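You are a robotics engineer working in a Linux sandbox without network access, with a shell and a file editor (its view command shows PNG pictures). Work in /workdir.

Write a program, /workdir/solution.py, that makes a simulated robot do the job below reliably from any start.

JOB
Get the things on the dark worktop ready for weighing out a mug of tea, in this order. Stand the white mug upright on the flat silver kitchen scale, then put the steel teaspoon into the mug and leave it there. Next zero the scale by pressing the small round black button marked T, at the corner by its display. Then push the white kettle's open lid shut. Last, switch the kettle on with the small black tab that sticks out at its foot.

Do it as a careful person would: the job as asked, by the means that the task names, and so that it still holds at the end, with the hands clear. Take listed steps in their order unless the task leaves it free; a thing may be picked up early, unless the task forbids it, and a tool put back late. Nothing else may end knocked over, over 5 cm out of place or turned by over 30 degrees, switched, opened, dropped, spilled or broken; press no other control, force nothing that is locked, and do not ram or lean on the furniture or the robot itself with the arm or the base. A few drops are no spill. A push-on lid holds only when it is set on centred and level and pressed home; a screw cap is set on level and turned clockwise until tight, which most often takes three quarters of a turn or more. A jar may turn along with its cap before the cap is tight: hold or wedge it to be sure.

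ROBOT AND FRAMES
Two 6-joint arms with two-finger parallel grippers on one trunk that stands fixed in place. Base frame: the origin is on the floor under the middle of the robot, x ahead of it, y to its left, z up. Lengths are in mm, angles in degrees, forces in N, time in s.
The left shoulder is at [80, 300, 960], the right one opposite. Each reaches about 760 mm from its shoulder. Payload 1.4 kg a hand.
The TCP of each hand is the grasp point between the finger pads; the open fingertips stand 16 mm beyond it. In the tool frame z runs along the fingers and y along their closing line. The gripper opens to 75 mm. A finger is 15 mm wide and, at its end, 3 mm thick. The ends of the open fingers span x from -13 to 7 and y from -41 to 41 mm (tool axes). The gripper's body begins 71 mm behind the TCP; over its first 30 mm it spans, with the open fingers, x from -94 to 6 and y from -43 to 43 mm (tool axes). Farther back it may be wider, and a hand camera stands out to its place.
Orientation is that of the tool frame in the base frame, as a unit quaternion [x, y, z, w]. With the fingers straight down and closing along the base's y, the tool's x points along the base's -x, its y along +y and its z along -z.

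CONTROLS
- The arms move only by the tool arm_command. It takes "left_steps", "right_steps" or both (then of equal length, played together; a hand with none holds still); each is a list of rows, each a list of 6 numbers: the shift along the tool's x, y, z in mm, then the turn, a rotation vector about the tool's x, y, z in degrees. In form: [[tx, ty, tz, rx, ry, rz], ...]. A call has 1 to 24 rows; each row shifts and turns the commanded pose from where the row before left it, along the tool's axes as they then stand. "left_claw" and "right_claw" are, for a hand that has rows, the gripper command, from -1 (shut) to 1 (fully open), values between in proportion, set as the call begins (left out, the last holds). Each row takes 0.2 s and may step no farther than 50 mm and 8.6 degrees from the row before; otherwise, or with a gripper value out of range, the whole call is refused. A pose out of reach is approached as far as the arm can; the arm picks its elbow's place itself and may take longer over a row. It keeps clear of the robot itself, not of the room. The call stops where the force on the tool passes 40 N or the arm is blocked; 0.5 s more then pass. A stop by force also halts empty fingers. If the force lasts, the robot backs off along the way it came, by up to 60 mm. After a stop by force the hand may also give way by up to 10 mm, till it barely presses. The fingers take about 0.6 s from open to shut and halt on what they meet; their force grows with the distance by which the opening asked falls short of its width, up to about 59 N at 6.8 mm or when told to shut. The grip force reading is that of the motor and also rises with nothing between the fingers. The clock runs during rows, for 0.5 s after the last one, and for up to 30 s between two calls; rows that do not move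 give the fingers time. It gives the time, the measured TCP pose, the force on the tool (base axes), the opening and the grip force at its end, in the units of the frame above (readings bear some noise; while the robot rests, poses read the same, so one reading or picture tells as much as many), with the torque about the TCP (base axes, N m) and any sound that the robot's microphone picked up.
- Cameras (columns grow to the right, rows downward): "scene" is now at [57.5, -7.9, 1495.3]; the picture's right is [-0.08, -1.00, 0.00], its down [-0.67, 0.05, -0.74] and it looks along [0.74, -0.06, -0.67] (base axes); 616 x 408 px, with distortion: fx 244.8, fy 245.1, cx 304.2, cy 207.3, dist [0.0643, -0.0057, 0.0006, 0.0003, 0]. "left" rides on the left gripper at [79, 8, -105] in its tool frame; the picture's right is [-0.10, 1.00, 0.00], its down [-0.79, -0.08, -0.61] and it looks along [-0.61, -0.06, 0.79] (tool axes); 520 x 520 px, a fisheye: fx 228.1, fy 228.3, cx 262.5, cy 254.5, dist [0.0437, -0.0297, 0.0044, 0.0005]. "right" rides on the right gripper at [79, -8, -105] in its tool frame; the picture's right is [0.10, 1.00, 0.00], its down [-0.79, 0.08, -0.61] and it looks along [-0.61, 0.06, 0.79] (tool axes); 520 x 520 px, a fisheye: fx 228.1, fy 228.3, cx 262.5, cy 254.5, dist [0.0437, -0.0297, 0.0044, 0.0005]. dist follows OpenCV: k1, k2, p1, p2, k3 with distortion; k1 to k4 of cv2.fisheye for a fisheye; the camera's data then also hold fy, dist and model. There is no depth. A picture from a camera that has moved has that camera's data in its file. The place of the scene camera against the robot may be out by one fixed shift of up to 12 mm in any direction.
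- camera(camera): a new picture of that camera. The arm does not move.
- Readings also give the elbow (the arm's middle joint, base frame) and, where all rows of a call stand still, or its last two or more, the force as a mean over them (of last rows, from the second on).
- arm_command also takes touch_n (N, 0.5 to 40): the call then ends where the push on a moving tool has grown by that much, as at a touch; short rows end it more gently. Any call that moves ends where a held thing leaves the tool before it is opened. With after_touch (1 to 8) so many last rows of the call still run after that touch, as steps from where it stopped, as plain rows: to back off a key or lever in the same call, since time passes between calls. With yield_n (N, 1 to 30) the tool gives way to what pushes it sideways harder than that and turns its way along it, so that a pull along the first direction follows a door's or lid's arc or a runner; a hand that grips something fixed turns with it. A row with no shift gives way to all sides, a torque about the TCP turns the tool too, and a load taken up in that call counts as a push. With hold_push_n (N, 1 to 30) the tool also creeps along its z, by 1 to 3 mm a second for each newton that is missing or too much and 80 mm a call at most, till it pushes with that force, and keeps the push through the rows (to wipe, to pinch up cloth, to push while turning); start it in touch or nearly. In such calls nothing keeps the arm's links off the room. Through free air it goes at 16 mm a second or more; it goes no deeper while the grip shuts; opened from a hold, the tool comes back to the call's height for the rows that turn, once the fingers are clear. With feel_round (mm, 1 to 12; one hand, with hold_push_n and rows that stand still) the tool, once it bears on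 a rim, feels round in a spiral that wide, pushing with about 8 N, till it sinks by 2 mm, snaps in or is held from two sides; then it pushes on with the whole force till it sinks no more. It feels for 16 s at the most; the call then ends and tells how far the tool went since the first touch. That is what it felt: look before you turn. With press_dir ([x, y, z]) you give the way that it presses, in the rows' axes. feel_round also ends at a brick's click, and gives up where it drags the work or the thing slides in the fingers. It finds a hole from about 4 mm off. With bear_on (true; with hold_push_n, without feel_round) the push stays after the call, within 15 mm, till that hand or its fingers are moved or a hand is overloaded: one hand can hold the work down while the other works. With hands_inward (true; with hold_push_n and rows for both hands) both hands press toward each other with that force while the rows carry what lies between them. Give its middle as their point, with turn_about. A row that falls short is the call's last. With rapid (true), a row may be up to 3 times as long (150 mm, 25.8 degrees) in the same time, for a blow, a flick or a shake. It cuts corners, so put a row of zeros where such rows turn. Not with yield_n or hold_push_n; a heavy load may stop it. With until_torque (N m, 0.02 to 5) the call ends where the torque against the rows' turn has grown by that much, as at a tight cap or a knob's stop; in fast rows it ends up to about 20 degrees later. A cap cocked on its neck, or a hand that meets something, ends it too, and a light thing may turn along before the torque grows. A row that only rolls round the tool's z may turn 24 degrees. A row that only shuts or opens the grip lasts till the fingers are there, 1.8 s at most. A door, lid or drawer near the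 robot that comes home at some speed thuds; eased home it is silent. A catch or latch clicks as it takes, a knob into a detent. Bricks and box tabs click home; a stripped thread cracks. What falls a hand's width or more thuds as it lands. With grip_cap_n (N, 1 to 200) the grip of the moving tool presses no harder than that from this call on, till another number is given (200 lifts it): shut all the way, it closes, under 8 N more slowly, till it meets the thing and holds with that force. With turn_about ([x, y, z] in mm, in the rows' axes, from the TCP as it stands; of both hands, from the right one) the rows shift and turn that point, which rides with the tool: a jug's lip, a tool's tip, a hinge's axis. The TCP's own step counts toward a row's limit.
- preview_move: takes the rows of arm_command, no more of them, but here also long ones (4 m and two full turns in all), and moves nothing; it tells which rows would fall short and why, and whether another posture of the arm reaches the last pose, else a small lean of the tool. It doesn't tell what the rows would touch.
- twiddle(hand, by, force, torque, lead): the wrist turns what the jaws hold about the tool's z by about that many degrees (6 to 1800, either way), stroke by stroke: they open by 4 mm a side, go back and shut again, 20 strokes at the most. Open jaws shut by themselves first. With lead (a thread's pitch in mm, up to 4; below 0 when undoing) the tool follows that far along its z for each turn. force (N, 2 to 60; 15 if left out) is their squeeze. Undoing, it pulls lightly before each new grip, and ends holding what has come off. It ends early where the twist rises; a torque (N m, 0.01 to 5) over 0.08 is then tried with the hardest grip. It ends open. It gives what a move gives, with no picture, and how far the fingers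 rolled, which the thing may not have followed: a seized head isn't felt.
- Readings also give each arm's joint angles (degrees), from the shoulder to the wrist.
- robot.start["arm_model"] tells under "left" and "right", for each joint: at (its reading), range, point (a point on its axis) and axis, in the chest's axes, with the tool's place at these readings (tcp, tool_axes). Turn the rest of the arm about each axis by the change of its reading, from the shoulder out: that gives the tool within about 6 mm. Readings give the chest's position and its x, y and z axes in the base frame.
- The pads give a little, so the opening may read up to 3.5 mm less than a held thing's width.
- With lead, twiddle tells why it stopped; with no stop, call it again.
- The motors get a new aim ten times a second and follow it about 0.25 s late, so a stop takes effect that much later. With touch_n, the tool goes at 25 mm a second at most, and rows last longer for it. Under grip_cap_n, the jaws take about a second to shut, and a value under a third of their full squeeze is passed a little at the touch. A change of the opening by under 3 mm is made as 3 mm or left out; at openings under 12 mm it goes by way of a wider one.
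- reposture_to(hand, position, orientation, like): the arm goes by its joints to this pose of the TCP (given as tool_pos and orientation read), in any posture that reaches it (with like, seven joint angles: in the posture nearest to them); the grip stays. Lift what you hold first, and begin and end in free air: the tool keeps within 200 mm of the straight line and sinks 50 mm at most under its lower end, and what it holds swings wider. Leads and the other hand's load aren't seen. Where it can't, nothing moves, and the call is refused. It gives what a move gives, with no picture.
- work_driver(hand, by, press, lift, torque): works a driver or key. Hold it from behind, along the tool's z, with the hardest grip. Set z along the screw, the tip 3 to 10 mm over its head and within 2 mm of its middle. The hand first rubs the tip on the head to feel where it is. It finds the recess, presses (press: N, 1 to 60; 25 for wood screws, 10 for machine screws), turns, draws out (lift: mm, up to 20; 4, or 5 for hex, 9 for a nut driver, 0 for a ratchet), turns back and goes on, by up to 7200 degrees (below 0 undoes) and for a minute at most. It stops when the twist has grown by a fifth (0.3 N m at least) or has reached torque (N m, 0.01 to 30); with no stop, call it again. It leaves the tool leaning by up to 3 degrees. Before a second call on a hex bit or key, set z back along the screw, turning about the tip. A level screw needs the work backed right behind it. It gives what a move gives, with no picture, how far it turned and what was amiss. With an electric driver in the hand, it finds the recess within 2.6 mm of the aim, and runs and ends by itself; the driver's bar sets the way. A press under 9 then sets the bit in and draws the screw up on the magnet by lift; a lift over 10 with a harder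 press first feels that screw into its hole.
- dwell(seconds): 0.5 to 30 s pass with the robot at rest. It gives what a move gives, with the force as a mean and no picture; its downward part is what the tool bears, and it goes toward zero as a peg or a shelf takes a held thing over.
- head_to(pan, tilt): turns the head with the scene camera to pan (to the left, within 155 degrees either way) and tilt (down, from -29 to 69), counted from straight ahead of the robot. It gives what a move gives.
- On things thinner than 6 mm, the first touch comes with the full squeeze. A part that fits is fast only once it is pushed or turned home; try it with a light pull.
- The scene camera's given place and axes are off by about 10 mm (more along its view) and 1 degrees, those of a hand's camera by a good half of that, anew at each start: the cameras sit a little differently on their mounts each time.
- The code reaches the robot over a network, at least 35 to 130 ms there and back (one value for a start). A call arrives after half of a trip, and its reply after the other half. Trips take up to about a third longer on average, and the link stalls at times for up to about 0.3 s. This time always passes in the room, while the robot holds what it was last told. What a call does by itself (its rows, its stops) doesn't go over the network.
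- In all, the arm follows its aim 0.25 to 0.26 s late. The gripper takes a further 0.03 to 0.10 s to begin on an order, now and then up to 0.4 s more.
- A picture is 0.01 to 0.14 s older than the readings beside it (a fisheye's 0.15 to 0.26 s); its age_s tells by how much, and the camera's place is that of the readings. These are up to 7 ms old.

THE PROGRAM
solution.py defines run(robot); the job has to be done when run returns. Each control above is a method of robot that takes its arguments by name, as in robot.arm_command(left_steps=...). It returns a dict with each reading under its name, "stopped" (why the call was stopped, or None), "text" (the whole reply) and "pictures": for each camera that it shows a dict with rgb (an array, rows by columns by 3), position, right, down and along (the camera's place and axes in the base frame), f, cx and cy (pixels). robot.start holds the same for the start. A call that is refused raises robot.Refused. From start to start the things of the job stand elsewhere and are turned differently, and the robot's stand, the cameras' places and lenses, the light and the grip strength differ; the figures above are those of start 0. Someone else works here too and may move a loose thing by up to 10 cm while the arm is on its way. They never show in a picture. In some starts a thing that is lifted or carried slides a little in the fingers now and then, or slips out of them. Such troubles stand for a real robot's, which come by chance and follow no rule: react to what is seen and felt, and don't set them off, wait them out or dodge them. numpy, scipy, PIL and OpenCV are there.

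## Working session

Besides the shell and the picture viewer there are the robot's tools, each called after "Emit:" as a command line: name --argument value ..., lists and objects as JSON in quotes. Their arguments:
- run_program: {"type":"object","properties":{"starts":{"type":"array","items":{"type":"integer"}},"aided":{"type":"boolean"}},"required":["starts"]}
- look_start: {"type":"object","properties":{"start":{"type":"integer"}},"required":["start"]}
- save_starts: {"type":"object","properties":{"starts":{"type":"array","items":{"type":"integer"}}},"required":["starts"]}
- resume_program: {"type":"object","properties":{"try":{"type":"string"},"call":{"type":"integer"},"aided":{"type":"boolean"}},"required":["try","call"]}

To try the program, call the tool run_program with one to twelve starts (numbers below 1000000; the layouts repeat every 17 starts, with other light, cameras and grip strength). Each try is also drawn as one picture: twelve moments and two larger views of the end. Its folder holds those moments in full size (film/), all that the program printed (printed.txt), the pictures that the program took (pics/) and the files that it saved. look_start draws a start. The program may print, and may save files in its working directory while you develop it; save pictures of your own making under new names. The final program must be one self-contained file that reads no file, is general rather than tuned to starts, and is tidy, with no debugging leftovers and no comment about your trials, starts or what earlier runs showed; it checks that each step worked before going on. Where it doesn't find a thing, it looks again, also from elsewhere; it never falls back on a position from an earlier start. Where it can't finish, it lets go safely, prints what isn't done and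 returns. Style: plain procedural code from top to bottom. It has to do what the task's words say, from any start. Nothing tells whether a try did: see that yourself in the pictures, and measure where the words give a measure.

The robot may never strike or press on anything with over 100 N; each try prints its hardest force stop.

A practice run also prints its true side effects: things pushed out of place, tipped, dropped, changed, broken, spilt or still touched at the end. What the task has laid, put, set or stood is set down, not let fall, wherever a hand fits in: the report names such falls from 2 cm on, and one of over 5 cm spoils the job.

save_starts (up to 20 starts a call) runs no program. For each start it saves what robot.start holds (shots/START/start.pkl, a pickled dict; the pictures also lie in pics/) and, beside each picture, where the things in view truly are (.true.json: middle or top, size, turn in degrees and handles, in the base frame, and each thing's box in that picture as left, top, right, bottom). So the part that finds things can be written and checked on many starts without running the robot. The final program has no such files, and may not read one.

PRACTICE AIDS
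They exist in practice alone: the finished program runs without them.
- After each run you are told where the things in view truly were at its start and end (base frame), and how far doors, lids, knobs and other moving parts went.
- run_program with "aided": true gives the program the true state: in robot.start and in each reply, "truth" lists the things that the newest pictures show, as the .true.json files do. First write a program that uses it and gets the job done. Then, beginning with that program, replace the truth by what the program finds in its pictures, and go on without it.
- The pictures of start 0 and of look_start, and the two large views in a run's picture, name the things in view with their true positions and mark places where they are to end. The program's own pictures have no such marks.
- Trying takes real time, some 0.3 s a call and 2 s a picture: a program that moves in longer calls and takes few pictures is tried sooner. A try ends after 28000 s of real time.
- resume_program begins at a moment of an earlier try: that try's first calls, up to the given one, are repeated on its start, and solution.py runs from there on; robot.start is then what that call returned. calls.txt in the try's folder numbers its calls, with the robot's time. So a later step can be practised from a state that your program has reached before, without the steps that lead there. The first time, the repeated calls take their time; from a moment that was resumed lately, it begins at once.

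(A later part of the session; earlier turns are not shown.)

Emit:
run_program --starts '[204,205,206,207,208,209,210,211,212,213,214,215]'

```text
start 204: the program ran to its end; ended at 811 s after 356 calls; force stops 0; side effects: none; picture: runs/033_start204/film.png
truly, at the start (base frame, mm): mug middle [614.0, -355.0, 957.0], turned 142.0 degrees; kitchen scale pan top [637.0, 192.0, 928.0], turned 180.0 degrees; teaspoon middle [599.0, -126.0, 917.0], turned -134.0 degrees; tea mug top [628.0, -366.0, 917.0], turned 142.0 degrees; kitchen scale tare button middle [582.0, 296.0, 929.0], slid to -0.0 (shut 0.0, open 2.0); kettle lid middle [763.0, -155.0, 1182.0], turned to 82.0 degrees (shut 0.0, open 82.0); kettle switch middle [665.0, -157.0, 948.0], turned to 0.0 degrees (shut 0.0, open 14.0); kitchen scale middle [637.0, 210.0, 919.0], turned 180.0 degrees
truly, at the end (base frame, mm): mug middle [631.0, 188.0, 975.0], turned 160.0 degrees; kitchen scale pan top [638.0, 192.0, 928.0], turned -180.0 degrees; teaspoon middle [664.0, 164.0, 1001.0], turned 114.0 degrees; tea mug top [648.0, 182.0, 935.0], turned 160.0 degrees; kitchen scale tare button middle [583.0, 296.0, 929.0], slid to -0.0 (shut 0.0, open 2.0); kettle lid middle [763.0, -105.0, 1125.0], turned to -0.0 degrees (shut 0.0, open 82.0); kettle switch middle [667.0, -157.0, 939.0], turned to 14.0 degrees (shut 0.0, open 14.0)
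truly, parts that move: kitchen scale tare button slides from 0 (shut) to 2 (open) mm: -0 at the start, -0 to 1.9 on the way, -0 at the end; kettle lid turns from 0 (shut) to 82 (open) degrees: 82 at the start, -0 to 82 on the way, -0 at the end; kettle switch turns from 0 (shut) to 14 (open) degrees: 0 at the start, 0 to 14 on the way, 14 at the end; top sink counter drawer slides from 0 (shut) to 475 (open) mm: 0 at the start, 0 to 0 on the way, 0 at the end; dial turns from 0 (shut) to 355 (open) degrees: 0 at the start, 0 to 0 on the way, 0 at the end; second sink counter drawer slides from 0 (shut) to 475 (open) mm: 0 at the start, 0 to 0 on the way, 0 at the end

start 205: the program ran to its end; ended at 460 s after 217 calls; force stops 0; side effects: none; picture: runs/033_start205/film.png
truly, at the start (base frame, mm): mug middle [525.0, -400.0, 957.0], turned 43.0 degrees; kitchen scale pan top [637.0, 92.0, 928.0], turned 180.0 degrees; teaspoon middle [562.0, -214.0, 917.0], turned -52.0 degrees; tea mug top [512.0, -412.0, 917.0], turned 43.0 degrees; kitchen scale tare button middle [582.0, 196.0, 929.0], slid to -0.0 (shut 0.0, open 2.0); kettle lid middle [763.0, -255.0, 1182.0], turned to 82.0 degrees (shut 0.0, open 82.0); kettle switch middle [665.0, -257.0, 948.0], turned to 0.0 degrees (shut 0.0, open 14.0); kitchen scale middle [637.0, 110.0, 919.0], turned 180.0 degrees
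truly, at the end (base frame, mm): mug middle [656.0, 97.0, 975.0], turned 27.0 degrees; kitchen scale pan top [638.0, 92.0, 928.0], turned 180.0 degrees; teaspoon middle [656.0, 109.0, 1001.0], turned -141.0 degrees; tea mug top [640.0, 89.0, 935.0], turned 27.0 degrees; kitchen scale tare button middle [583.0, 196.0, 929.0], slid to -0.0 (shut 0.0, open 2.0); kettle lid middle [763.0, -205.0, 1125.0], turned to -0.0 degrees (shut 0.0, open 82.0); kettle switch middle [667.0, -257.0, 939.0], turned to 14.0 degrees (shut 0.0, open 14.0)
truly, parts that move: kitchen scale tare button slides from 0 (shut) to 2 (open) mm: -0 at the start, -0 to 2 on the way, -0 at the end; kettle lid turns from 0 (shut) to 82 (open) degrees: 82 at the start, -0 to 82 on the way, -0 at the end; kettle switch turns from 0 (shut) to 14 (open) degrees: 0 at the start, 0 to 14 on the way, 14 at the end; top sink counter drawer slides from 0 (shut) to 475 (open) mm: 0 at the start, 0 to 0 on the way, 0 at the end; dial turns from 0 (shut) to 355 (open) degrees: 0 at the start, 0 to 0 on the way, 0 at the end; second sink counter drawer slides from 0 (shut) to 475 (open) mm: 0 at the start, 0 to 0 on the way, 0 at the end

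start 206: the program ran to its end; ended at 478 s after 221 calls; force stops 0; side effects: none; picture: runs/033_start206/film.png
truly, at the start (base frame, mm): mug middle [513.0, -378.0, 957.0], turned 23.0 degrees; kitchen scale pan top [587.0, 42.0, 928.0], turned 180.0 degrees; teaspoon middle [553.0, -229.0, 917.0], turned 98.0 degrees; tea mug top [497.0, -385.0, 917.0], turned 23.0 degrees; kitchen scale tare button middle [532.0, 146.0, 929.0], slid to -0.0 (shut 0.0, open 2.0); kettle lid middle [713.0, -305.0, 1182.0], turned to 82.0 degrees (shut 0.0, open 82.0); kettle switch middle [615.0, -307.0, 948.0], turned to 0.0 degrees (shut 0.0, open 14.0); kitchen scale middle [587.0, 60.0, 919.0], turned 180.0 degrees
truly, at the end (base frame, mm): mug middle [605.0, 46.0, 975.0], turned 27.0 degrees; kitchen scale pan top [588.0, 42.0, 928.0], turned 180.0 degrees; teaspoon middle [600.0, 53.0, 998.0], turned -116.0 degrees; tea mug top [589.0, 38.0, 935.0], turned 27.0 degrees; kitchen scale tare button middle [533.0, 146.0, 929.0], slid to -0.0 (shut 0.0, open 2.0); kettle lid middle [713.0, -255.0, 1125.0], turned to -0.0 degrees (shut 0.0, open 82.0); kettle switch middle [617.0, -307.0, 939.0], turned to 14.0 degrees (shut 0.0, open 14.0); dial middle [700.0, -480.0, 958.0], turned to 0.0 degrees (shut 0.0, open 355.0); kitchen timer middle [700.0, -480.0, 927.0], turned -90.0 degrees
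truly, parts that move: kitchen scale tare button slides from 0 (shut) to 2 (open) mm: -0 at the start, -0 to 2 on the way, -0 at the end; kettle lid turns from 0 (shut) to 82 (open) degrees: 82 at the start, -0 to 82 on the way, -0 at the end; kettle switch turns from 0 (shut) to 14 (open) degrees: 0 at the start, 0 to 14 on the way, 14 at the end; dial turns from 0 (shut) to 355 (open) degrees: 0 at the start, 0 to 0 on the way, 0 at the end; top sink counter drawer slides from 0 (shut) to 475 (open) mm: 0 at the start, 0 to 0 on the way, 0 at the end; second sink counter drawer slides from 0 (shut) to 475 (open) mm: 0 at the start, 0 to 0 on the way, 0 at the end

start 207: the program ran to its end; ended at 527 s after 238 calls; force stops 0; side effects: none; picture: runs/033_start207/film.png
truly, at the start (base frame, mm): mug middle [551.0, -305.0, 957.0], turned -143.0 degrees; kitchen scale pan top [637.0, 192.0, 928.0], turned 180.0 degrees; teaspoon middle [568.0, -94.0, 917.0], turned -173.0 degrees; tea mug top [565.0, -294.0, 917.0], turned -143.0 degrees; kitchen scale tare button middle [582.0, 296.0, 929.0], slid to -0.0 (shut 0.0, open 2.0); kettle lid middle [763.0, -155.0, 1182.0], turned to 82.0 degrees (shut 0.0, open 82.0); kettle switch middle [665.0, -157.0, 948.0], turned to 0.0 degrees (shut 0.0, open 14.0); kitchen scale middle [637.0, 210.0, 919.0], turned 180.0 degrees
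truly, at the end (base frame, mm): mug middle [668.0, 196.0, 975.0], turned -9.0 degrees; kitchen scale pan top [638.0, 192.0, 928.0], turned 180.0 degrees; teaspoon middle [670.0, 186.0, 999.0], turned 148.0 degrees; tea mug top [651.0, 199.0, 935.0], turned -9.0 degrees; kitchen scale tare button middle [583.0, 296.0, 929.0], slid to -0.0 (shut 0.0, open 2.0); kettle lid middle [763.0, -105.0, 1125.0], turned to -0.0 degrees (shut 0.0, open 82.0); kettle switch middle [667.0, -157.0, 939.0], turned to 14.0 degrees (shut 0.0, open 14.0); kitchen scale middle [638.0, 210.0, 919.0], turned 180.0 degrees
truly, parts that move: kitchen scale tare button slides from 0 (shut) to 2 (open) mm: -0 at the start, -0 to 2 on the way, -0 at the end; kettle lid turns from 0 (shut) to 82 (open) degrees: 82 at the start, -0 to 82 on the way, -0 at the end; kettle switch turns from 0 (shut) to 14 (open) degrees: 0 at the start, 0 to 14 on the way, 14 at the end; top sink counter drawer slides from 0 (shut) to 475 (open) mm: 0 at the start, 0 to 0 on the way, 0 at the end; dial turns from 0 (shut) to 355 (open) degrees: 0 at the start, 0 to 0 on the way, 0 at the end; second sink counter drawer slides from 0 (shut) to 475 (open) mm: 0 at the start, 0 to 0 on the way, 0 at the end

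start 208: the program ran to its end; ended at 576 s after 266 calls; force stops 0; side effects: none; picture: runs/033_start208/film.png
truly, at the start (base frame, mm): mug middle [554.0, -186.0, 957.0], turned -5.0 degrees; kitchen scale pan top [637.0, 192.0, 928.0], turned 180.0 degrees; teaspoon middle [640.0, -45.0, 917.0], turned 90.0 degrees; kitchen scale tare button middle [582.0, 296.0, 929.0], slid to -0.0 (shut 0.0, open 2.0); kettle lid middle [763.0, -155.0, 1182.0], turned to 82.0 degrees (shut 0.0, open 82.0); kettle switch middle [665.0, -157.0, 948.0], turned to 0.0 degrees (shut 0.0, open 14.0); kitchen scale middle [637.0, 210.0, 919.0], turned 180.0 degrees; kitchen timer middle [750.0, -330.0, 927.0], turned -90.0 degrees; dial middle [750.0, -330.0, 958.0], turned to 0.0 degrees (shut 0.0, open 355.0); top sink counter drawer middle [719.0, -89.0, 787.0], slid to 0.0 (shut 0.0, open 475.0); kettle base middle [762.0, -102.0, 921.0], turned -90.0 degrees; kettle middle [762.0, -133.0, 1024.0], turned -90.0 degrees
truly, at the end (base frame, mm): mug middle [669.0, 190.0, 975.0], turned -19.0 degrees; kitchen scale pan top [638.0, 192.0, 928.0], turned 180.0 degrees; teaspoon middle [669.0, 190.0, 998.0], turned -179.0 degrees; tea mug top [652.0, 196.0, 935.0], turned -19.0 degrees; kitchen scale tare button middle [583.0, 296.0, 929.0], slid to -0.0 (shut 0.0, open 2.0); kettle lid middle [763.0, -105.0, 1125.0], turned to -0.0 degrees (shut 0.0, open 82.0); kettle switch middle [667.0, -157.0, 939.0], turned to 14.0 degrees (shut 0.0, open 14.0)
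truly, parts that move: kitchen scale tare button slides from 0 (shut) to 2 (open) mm: -0 at the start, -0 to 2 on the way, -0 at the end; kettle lid turns from 0 (shut) to 82 (open) degrees: 82 at the start, -0 to 82 on the way, -0 at the end; kettle switch turns from 0 (shut) to 14 (open) degrees: 0 at the start, 0 to 14 on the way, 14 at the end; dial turns from 0 (shut) to 355 (open) degrees: 0 at the start, 0 to 0 on the way, 0 at the end; top sink counter drawer slides from 0 (shut) to 475 (open) mm: 0 at the start, 0 to 0 on the way, 0 at the end; second sink counter drawer slides from 0 (shut) to 475 (open) mm: 0 at the start, 0 to 0 on the way, 0 at the end

start 209: the program ran to its end; ended at 564 s after 253 calls; force stops 0; side effects: none; picture: runs/033_start209/film.png
truly, at the start (base frame, mm): mug middle [532.0, -211.0, 957.0], turned 65.0 degrees; kitchen scale pan top [637.0, 192.0, 928.0], turned 180.0 degrees; teaspoon middle [565.0, -27.0, 917.0], turned -19.0 degrees; kitchen scale tare button middle [582.0, 296.0, 929.0], slid to -0.0 (shut 0.0, open 2.0); kettle lid middle [763.0, -155.0, 1182.0], turned to 82.0 degrees (shut 0.0, open 82.0); kettle switch middle [665.0, -157.0, 948.0], turned to 0.0 degrees (shut 0.0, open 14.0); kitchen scale middle [637.0, 210.0, 919.0], turned 180.0 degrees; kitchen timer middle [750.0, -330.0, 927.0], turned -90.0 degrees; dial middle [750.0, -330.0, 958.0], turned to 0.0 degrees (shut 0.0, open 355.0)
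truly, at the end (base frame, mm): mug middle [657.0, 192.0, 975.0], turned 29.0 degrees; kitchen scale pan top [638.0, 192.0, 928.0], turned 180.0 degrees; teaspoon middle [631.0, 164.0, 998.0], turned 62.0 degrees; tea mug top [641.0, 184.0, 935.0], turned 29.0 degrees; kitchen scale tare button middle [583.0, 296.0, 929.0], slid to -0.0 (shut 0.0, open 2.0); kettle lid middle [763.0, -105.0, 1125.0], turned to -0.0 degrees (shut 0.0, open 82.0); kettle switch middle [667.0, -157.0, 939.0], turned to 14.0 degrees (shut 0.0, open 14.0)
truly, parts that move: kitchen scale tare button slides from 0 (shut) to 2 (open) mm: -0 at the start, -0 to 2 on the way, -0 at the end; kettle lid turns from 0 (shut) to 82 (open) degrees: 82 at the start, -0 to 82 on the way, -0 at the end; kettle switch turns from 0 (shut) to 14 (open) degrees: 0 at the start, 0 to 14 on the way, 14 at the end; dial turns from 0 (shut) to 355 (open) degrees: 0 at the start, 0 to 0 on the way, 0 at the end; top sink counter drawer slides from 0 (shut) to 475 (open) mm: 0 at the start, 0 to 0 on the way, 0 at the end; second sink counter drawer slides from 0 (shut) to 475 (open) mm: 0 at the start, 0 to 0 on the way, 0 at the end

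start 210: the program ran to its end; ended at 693 s after 319 calls; force stops 0; side effects: none; picture: runs/033_start210/film.png
truly, at the start (base frame, mm): mug middle [559.0, -175.0, 957.0], turned -50.0 degrees; kitchen scale pan top [637.0, 192.0, 928.0], turned 180.0 degrees; teaspoon middle [579.0, 12.0, 917.0], turned -18.0 degrees; tea mug top [547.0, -161.0, 917.0], turned -50.0 degrees; kitchen scale tare button middle [582.0, 296.0, 929.0], slid to -0.0 (shut 0.0, open 2.0); kettle lid middle [763.0, -155.0, 1182.0], turned to 82.0 degrees (shut 0.0, open 82.0); kettle switch middle [665.0, -157.0, 948.0], turned to 0.0 degrees (shut 0.0, open 14.0); kitchen scale middle [637.0, 210.0, 919.0], turned 180.0 degrees; kitchen timer middle [750.0, -330.0, 927.0], turned -90.0 degrees; dial middle [750.0, -330.0, 958.0], turned to 0.0 degrees (shut 0.0, open 355.0); top sink counter drawer middle [719.0, -89.0, 787.0], slid to 0.0 (shut 0.0, open 475.0); kettle base middle [762.0, -102.0, 921.0], turned -90.0 degrees; kettle middle [762.0, -133.0, 1024.0], turned -90.0 degrees
truly, at the end (base frame, mm): mug middle [663.0, 194.0, 975.0], turned -17.0 degrees; kitchen scale pan top [638.0, 192.0, 928.0], turned 180.0 degrees; teaspoon middle [647.0, 188.0, 993.0], turned 138.0 degrees; tea mug top [646.0, 199.0, 935.0], turned -17.0 degrees; kitchen scale tare button middle [583.0, 296.0, 929.0], slid to -0.0 (shut 0.0, open 2.0); kettle lid middle [763.0, -105.0, 1125.0], turned to -0.0 degrees (shut 0.0, open 82.0); kettle switch middle [667.0, -157.0, 939.0], turned to 14.0 degrees (shut 0.0, open 14.0)
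truly, parts that move: kitchen scale tare button slides from 0 (shut) to 2 (open) mm: -0 at the start, -0 to 2 on the way, -0 at the end; kettle lid turns from 0 (shut) to 82 (open) degrees: 82 at the start, -0 to 82 on the way, -0 at the end; kettle switch turns from 0 (shut) to 14 (open) degrees: 0 at the start, 0 to 14 on the way, 14 at the end; dial turns from 0 (shut) to 355 (open) degrees: 0 at the start, 0 to 0 on the way, 0 at the end; top sink counter drawer slides from 0 (shut) to 475 (open) mm: 0 at the start, 0 to 0 on the way, 0 at the end; second sink counter drawer slides from 0 (shut) to 475 (open) mm: 0 at the start, 0 to 0 on the way, 0 at the end

start 211: the program ran to its end; ended at 711 s after 320 calls; force stops 0; side effects: none; picture: runs/033_start211/film.png
truly, at the start (base frame, mm): mug middle [575.0, -159.0, 957.0], turned 68.0 degrees; kitchen scale pan top [637.0, 192.0, 928.0], turned 180.0 degrees; teaspoon middle [592.0, 14.0, 917.0], turned 103.0 degrees; tea mug top [568.0, -176.0, 917.0], turned 68.0 degrees; kitchen scale tare button middle [582.0, 296.0, 929.0], slid to -0.0 (shut 0.0, open 2.0); kettle lid middle [763.0, -155.0, 1182.0], turned to 82.0 degrees (shut 0.0, open 82.0); kettle switch middle [665.0, -157.0, 948.0], turned to 0.0 degrees (shut 0.0, open 14.0); kitchen scale middle [637.0, 210.0, 919.0], turned 180.0 degrees; kitchen timer middle [750.0, -330.0, 927.0], turned -90.0 degrees; dial middle [750.0, -330.0, 958.0], turned to 0.0 degrees (shut 0.0, open 355.0); top sink counter drawer middle [719.0, -89.0, 787.0], slid to 0.0 (shut 0.0, open 475.0); kettle base middle [762.0, -102.0, 921.0], turned -90.0 degrees; kettle middle [762.0, -133.0, 1024.0], turned -90.0 degrees
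truly, at the end (base frame, mm): mug middle [665.0, 184.0, 975.0], turned 11.0 degrees; kitchen scale pan top [638.0, 192.0, 928.0], turned -180.0 degrees; teaspoon middle [664.0, 174.0, 997.0], turned 174.0 degrees; tea mug top [648.0, 181.0, 935.0], turned 11.0 degrees; kitchen scale tare button middle [583.0, 296.0, 929.0], slid to -0.0 (shut 0.0, open 2.0); kettle lid middle [763.0, -105.0, 1125.0], turned to -0.0 degrees (shut 0.0, open 82.0); kettle switch middle [667.0, -157.0, 939.0], turned to 14.0 degrees (shut 0.0, open 14.0)
truly, parts that move: kitchen scale tare button slides from 0 (shut) to 2 (open) mm: -0 at the start, -0 to 2 on the way, -0 at the end; kettle lid turns from 0 (shut) to 82 (open) degrees: 82 at the start, -0 to 82 on the way, -0 at the end; kettle switch turns from 0 (shut) to 14 (open) degrees: 0 at the start, 0 to 14 on the way, 14 at the end; dial turns from 0 (shut) to 355 (open) degrees: 0 at the start, 0 to 0 on the way, 0 at the end; top sink counter drawer slides from 0 (shut) to 475 (open) mm: 0 at the start, 0 to 0 on the way, 0 at the end; second sink counter drawer slides from 0 (shut) to 475 (open) mm: 0 at the start, 0 to 0 on the way, 0 at the end

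start 212: the program ran to its end; ended at 392 s after 170 calls; force stops 0; side effects: none; picture: runs/033_start212/film.png
truly, at the start (base frame, mm): mug middle [496.0, -447.0, 957.0], turned 62.0 degrees; kitchen scale pan top [587.0, 42.0, 928.0], turned 180.0 degrees; teaspoon middle [490.0, -211.0, 917.0], turned -48.0 degrees; kitchen scale tare button middle [532.0, 146.0, 929.0], slid to -0.0 (shut 0.0, open 2.0); kettle lid middle [713.0, -305.0, 1182.0], turned to 82.0 degrees (shut 0.0, open 82.0); kettle switch middle [615.0, -307.0, 948.0], turned to 0.0 degrees (shut 0.0, open 14.0); kitchen scale middle [587.0, 60.0, 919.0], turned 180.0 degrees
truly, at the end (base frame, mm): mug middle [587.0, 41.0, 975.0], turned 46.0 degrees; kitchen scale pan top [588.0, 42.0, 928.0], turned 180.0 degrees; teaspoon middle [593.0, 41.0, 1000.0], turned -148.0 degrees; tea mug top [575.0, 28.0, 935.0], turned 46.0 degrees; kitchen scale tare button middle [533.0, 146.0, 929.0], slid to -0.0 (shut 0.0, open 2.0); kettle lid middle [713.0, -255.0, 1125.0], turned to -0.0 degrees (shut 0.0, open 82.0); kettle switch middle [617.0, -307.0, 939.0], turned to 14.0 degrees (shut 0.0, open 14.0); dial middle [700.0, -480.0, 958.0], turned to 0.0 degrees (shut 0.0, open 355.0); kitchen timer middle [700.0, -480.0, 927.0], turned -90.0 degrees
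truly, parts that move: kitchen scale tare button slides from 0 (shut) to 2 (open) mm: -0 at the start, -0 to 2 on the way, -0 at the end; kettle lid turns from 0 (shut) to 82 (open) degrees: 82 at the start, -0 to 82 on the way, -0 at the end; kettle switch turns from 0 (shut) to 14 (open) degrees: 0 at the start, 0 to 14 on the way, 14 at the end; dial turns from 0 (shut) to 355 (open) degrees: 0 at the start, 0 to 0 on the way, 0 at the end; top sink counter drawer slides from 0 (shut) to 475 (open) mm: 0 at the start, 0 to 0 on the way, 0 at the end; second sink counter drawer slides from 0 (shut) to 475 (open) mm: 0 at the start, 0 to 0 on the way, 0 at the end

start 213: the program ran to its end; ended at 455 s after 205 calls; force stops 0; side effects: none; picture: runs/033_start213/film.png
truly, at the start (base frame, mm): mug middle [529.0, -482.0, 957.0], turned -138.0 degrees; kitchen scale pan top [587.0, 42.0, 928.0], turned 180.0 degrees; teaspoon middle [469.0, -233.0, 917.0], turned 66.0 degrees; tea mug top [542.0, -470.0, 917.0], turned -138.0 degrees; kitchen scale tare button middle [532.0, 146.0, 929.0], slid to -0.0 (shut 0.0, open 2.0); kettle lid middle [713.0, -305.0, 1182.0], turned to 82.0 degrees (shut 0.0, open 82.0); kettle switch middle [615.0, -307.0, 948.0], turned to 0.0 degrees (shut 0.0, open 14.0); kitchen scale middle [587.0, 60.0, 919.0], turned 180.0 degrees
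truly, at the end (base frame, mm): mug middle [587.0, 42.0, 975.0], turned -46.0 degrees; kitchen scale pan top [588.0, 42.0, 928.0], turned 180.0 degrees; teaspoon middle [594.0, 69.0, 1000.0], turned -139.0 degrees; tea mug top [574.0, 55.0, 935.0], turned -46.0 degrees; kitchen scale tare button middle [533.0, 146.0, 929.0], slid to -0.0 (shut 0.0, open 2.0); kettle lid middle [713.0, -255.0, 1125.0], turned to -0.0 degrees (shut 0.0, open 82.0); kettle switch middle [617.0, -307.0, 939.0], turned to 14.0 degrees (shut 0.0, open 14.0); dial middle [700.0, -480.0, 958.0], turned to 0.0 degrees (shut 0.0, open 355.0); kitchen timer middle [700.0, -480.0, 927.0], turned -90.0 degrees
truly, parts that move: kitchen scale tare button slides from 0 (shut) to 2 (open) mm: -0 at the start, -0 to 2 on the way, -0 at the end; kettle lid turns from 0 (shut) to 82 (open) degrees: 82 at the start, -0 to 82 on the way, -0 at the end; kettle switch turns from 0 (shut) to 14 (open) degrees: 0 at the start, 0 to 14 on the way, 14 at the end; dial turns from 0 (shut) to 355 (open) degrees: 0 at the start, 0 to 0 on the way, 0 at the end; top sink counter drawer slides from 0 (shut) to 475 (open) mm: 0 at the start, 0 to 0 on the way, 0 at the end; second sink counter drawer slides from 0 (shut) to 475 (open) mm: 0 at the start, 0 to 0 on the way, 0 at the end

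start 214: the program ran to its end; ended at 388 s after 172 calls; force stops 0; side effects: none; picture: runs/033_start214/film.png
truly, at the start (base frame, mm): mug middle [544.0, -368.0, 957.0], turned -53.0 degrees; kitchen scale pan top [587.0, 42.0, 928.0], turned 180.0 degrees; teaspoon middle [529.0, -112.0, 917.0], turned -18.0 degrees; tea mug top [533.0, -354.0, 917.0], turned -53.0 degrees; kitchen scale tare button middle [532.0, 146.0, 929.0], slid to -0.0 (shut 0.0, open 2.0); kettle lid middle [713.0, -305.0, 1182.0], turned to 82.0 degrees (shut 0.0, open 82.0); kettle switch middle [615.0, -307.0, 948.0], turned to 0.0 degrees (shut 0.0, open 14.0); kitchen scale middle [587.0, 60.0, 919.0], turned 180.0 degrees
truly, at the end (base frame, mm): mug middle [603.0, 43.0, 975.0], turned -1.0 degrees; kitchen scale pan top [588.0, 42.0, 928.0], turned 180.0 degrees; teaspoon middle [605.0, 57.0, 1000.0], turned -145.0 degrees; tea mug top [585.0, 43.0, 935.0], turned -1.0 degrees; kitchen scale tare button middle [533.0, 146.0, 929.0], slid to -0.0 (shut 0.0, open 2.0); kettle lid middle [713.0, -255.0, 1125.0], turned to -0.0 degrees (shut 0.0, open 82.0); kettle switch middle [617.0, -307.0, 939.0], turned to 14.0 degrees (shut 0.0, open 14.0); dial middle [700.0, -480.0, 958.0], turned to 0.0 degrees (shut 0.0, open 355.0); kitchen timer middle [700.0, -480.0, 927.0], turned -90.0 degrees; kettle middle [712.0, -283.0, 1024.0], turned -90.0 degrees
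truly, parts that move: kitchen scale tare button slides from 0 (shut) to 2 (open) mm: -0 at the start, -0 to 2 on the way, -0 at the end; kettle lid turns from 0 (shut) to 82 (open) degrees: 82 at the start, -0 to 82 on the way, -0 at the end; kettle switch turns from 0 (shut) to 14 (open) degrees: 0 at the start, 0 to 14 on the way, 14 at the end; dial turns from 0 (shut) to 355 (open) degrees: 0 at the start, 0 to 0 on the way, 0 at the end; top sink counter drawer slides from 0 (shut) to 475 (open) mm: 0 at the start, 0 to 0 on the way, 0 at the end; second sink counter drawer slides from 0 (shut) to 475 (open) mm: 0 at the start, 0 to 0 on the way, 0 at the end

start 215: the program ran to its end; ended at 462 s after 215 calls; force stops 0; side effects: none; picture: runs/033_start215/film.png
truly, at the start (base frame, mm): mug middle [506.0, -484.0, 957.0], turned -6.0 degrees; kitchen scale pan top [587.0, 42.0, 928.0], turned 180.0 degrees; teaspoon middle [499.0, -253.0, 917.0], turned -72.0 degrees; tea mug top [488.0, -482.0, 917.0], turned -6.0 degrees; kitchen scale tare button middle [532.0, 146.0, 929.0], slid to -0.0 (shut 0.0, open 2.0); kettle lid middle [713.0, -305.0, 1182.0], turned to 82.0 degrees (shut 0.0, open 82.0); kettle switch middle [615.0, -307.0, 948.0], turned to 0.0 degrees (shut 0.0, open 14.0); kitchen scale middle [587.0, 60.0, 919.0], turned 180.0 degrees
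truly, at the end (base frame, mm): mug middle [587.0, 56.0, 975.0], turned 38.0 degrees; teaspoon middle [592.0, 60.0, 1000.0], turned -165.0 degrees; tea mug top [573.0, 45.0, 935.0], turned 38.0 degrees; kitchen scale tare button middle [533.0, 146.0, 929.0], slid to -0.0 (shut 0.0, open 2.0); kettle lid middle [713.0, -255.0, 1125.0], turned to -0.0 degrees (shut 0.0, open 82.0); kettle switch middle [617.0, -307.0, 939.0], turned to 14.0 degrees (shut 0.0, open 14.0); dial middle [700.0, -480.0, 958.0], turned to 0.0 degrees (shut 0.0, open 355.0); kitchen timer middle [700.0, -480.0, 927.0], turned -90.0 degrees
truly, parts that move: kitchen scale tare button slides from 0 (shut) to 2 (open) mm: -0 at the start, -0 to 2 on the way, -0 at the end; kettle lid turns from 0 (shut) to 82 (open) degrees: 82 at the start, -0 to 82 on the way, -0 at the end; kettle switch turns from 0 (shut) to 14 (open) degrees: 0 at the start, 0 to 14 on the way, 14 at the end; dial turns from 0 (shut) to 355 (open) degrees: 0 at the start, 0 to 0 on the way, 0 at the end; top sink counter drawer slides from 0 (shut) to 475 (open) mm: 0 at the start, 0 to 0 on the way, 0 at the end; second sink counter drawer slides from 0 (shut) to 475 (open) mm: 0 at the start, 0 to 0 on the way, 0 at the end
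```

```bash
cd /workdir && python3 dev/brief.py 'runs/033_*' | cut -c1-600
```

```text
033_start204 | mu rh 4.1 | mu lF 1.1 | sp rh 8.3 | sp lF 4.2 NOTSEEN | sp rh 8.3 <#176 tip[571.5 19.5 46.8] the held thing left the tool> | sp lF 7.2 GRASP-FAIL | sp lRAKE 7.5 NOTSEEN | sp lRAKE 7.5 | sp lF 2.9 <#306 tip[592.0 306.1 19.1] heard: click> lid:T <#326 tip[752.2 -126.1 277.7] heard: click> lid:F <#349 tip[680.8 -147.9 30.4] heard: click> 
033_start205 | mu rh 3.5 | mu lF 0.6 | sp rF 2.1 <#161 tip[566.6 209.0 17.6] heard: click> NOT-display_reads_zero lid:T <#184 tip[727.5 -223.7 279.4] heard: click> lid:F <#210 tip[654.4 -243.1 29.8] heard: click> 
033_start206 | mu rh 4.1 NOTSEEN | mu rh 4.2 | mu lF 0.6 | sp rF 2.7 <#169 tip[542.7 152.3 22.0] heard: click> lid:T <#191 tip[700.7 -280.6 269.1] heard: click> lid:F <#214 tip[631.2 -302.4 31.7] heard: click> 
033_start207 | mu rh 3.5 | mu lF 0.6 | sp rh 5.8 | sp lF 1.7 <#189 tip[577.9 296.6 17.7] heard: click> lid:T <#209 tip[729.9 -139.6 278.0] heard: click> lid:F <#231 tip[658.0 -164.2 30.1] heard: click> 
033_start208 | mu rh 3.7 | mu lF 0.7 | sp rRAKE 7.4 | sp rh 6.8 | sp lF 4.2 <#214 tip[591.4 289.6 18.2] heard: click> lid:T <#235 tip[738.9 -143.9 273.0] heard: click> lid:F <#259 tip[666.1 -165.0 29.6] heard: click> 
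033_start209 | mu rh 4.1 | mu lF 1.1 | sp lh 6.8 | sp rF 4.3 <#200 tip[576.9 292.3 18.8] heard: click> lid:T <#220 tip[731.8 -141.4 278.2] heard: click> lid:F <#246 tip[656.3 -162.1 28.7] heard: click> 
033_start210 | mu rh 3.8 | mu lF 0.7 | sp rRAKE 7.0 | sp lF 5.6 GRASP-FAIL | sp rh 6.7 | sp lF 4.1 GRASP-FAIL | sp lF 4.4 <#246 tip[665.3 185.9 168.8] the held thing left the tool> <#269 tip[589.8 288.8 18.3] heard: click> lid:T <#289 tip[734.5 -147.8 279.7] heard: click> lid:F <#312 tip[663.8 -167.4 30.0] heard: click> 
033_start211 | mu rh 4.0 | mu lF 0.9 | sp rRAKE 7.1 | sp rh 6.6 | sp lF 4.1 <#182 tip[547.3 -6.9 29.1] the held thing left the tool> GRASP-FAIL | sp lF 4.3 <#207 tip[551.6 -12.1 8.3] the held thing left the tool> GRASP-FAIL | sp lF 5.3 <#267 tip[593.0 292.0 20.6] heard: click> lid:T <#287 tip[738.3 -152.4 278.7] heard: click> lid:F <#313 tip[664.8 -171.2 31.3] heard: click> 
033_start212 | mu rF 2.1 | sp rF 1.6 <#119 tip[530.8 146.6 19.7] heard: click> lid:T <#140 tip[683.6 -282.2 273.5] heard: click> lid:F <#163 tip[610.3 -304.1 29.0] heard: click> 
033_start213 | mu rF 2.5 | sp rF 1.8 <#90 tip[484.8 -248.8 56.5] the held thing left the tool> | sp rF 1.2 <#151 tip[541.1 148.5 18.0] heard: click> lid:T <#172 tip[692.1 -285.8 276.0] heard: click> lid:F <#198 tip[617.8 -307.8 31.0] heard: click> 
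033_start214 | mu rF 1.3 | sp rF 3.2 <#122 tip[528.5 142.6 18.5] heard: click> lid:T <#142 tip[678.7 -291.5 266.7] heard: click> lid:F <#165 tip[607.0 -312.7 29.7] heard: click> 
033_start215 | mu rF 2.3 NOTSEEN | mu rh 3.9 <#54 tip[550.8 -339.0 120.4] the held thing left the tool> | mu rF 2.4 | sp rF 1.5 <#164 tip[529.0 156.1 17.5] heard: click> lid:T <#185 tip[692.2 -271.6 269.2] heard: click> lid:F <#208 tip[620.1 -298.9 30.4] heard: click> 
```

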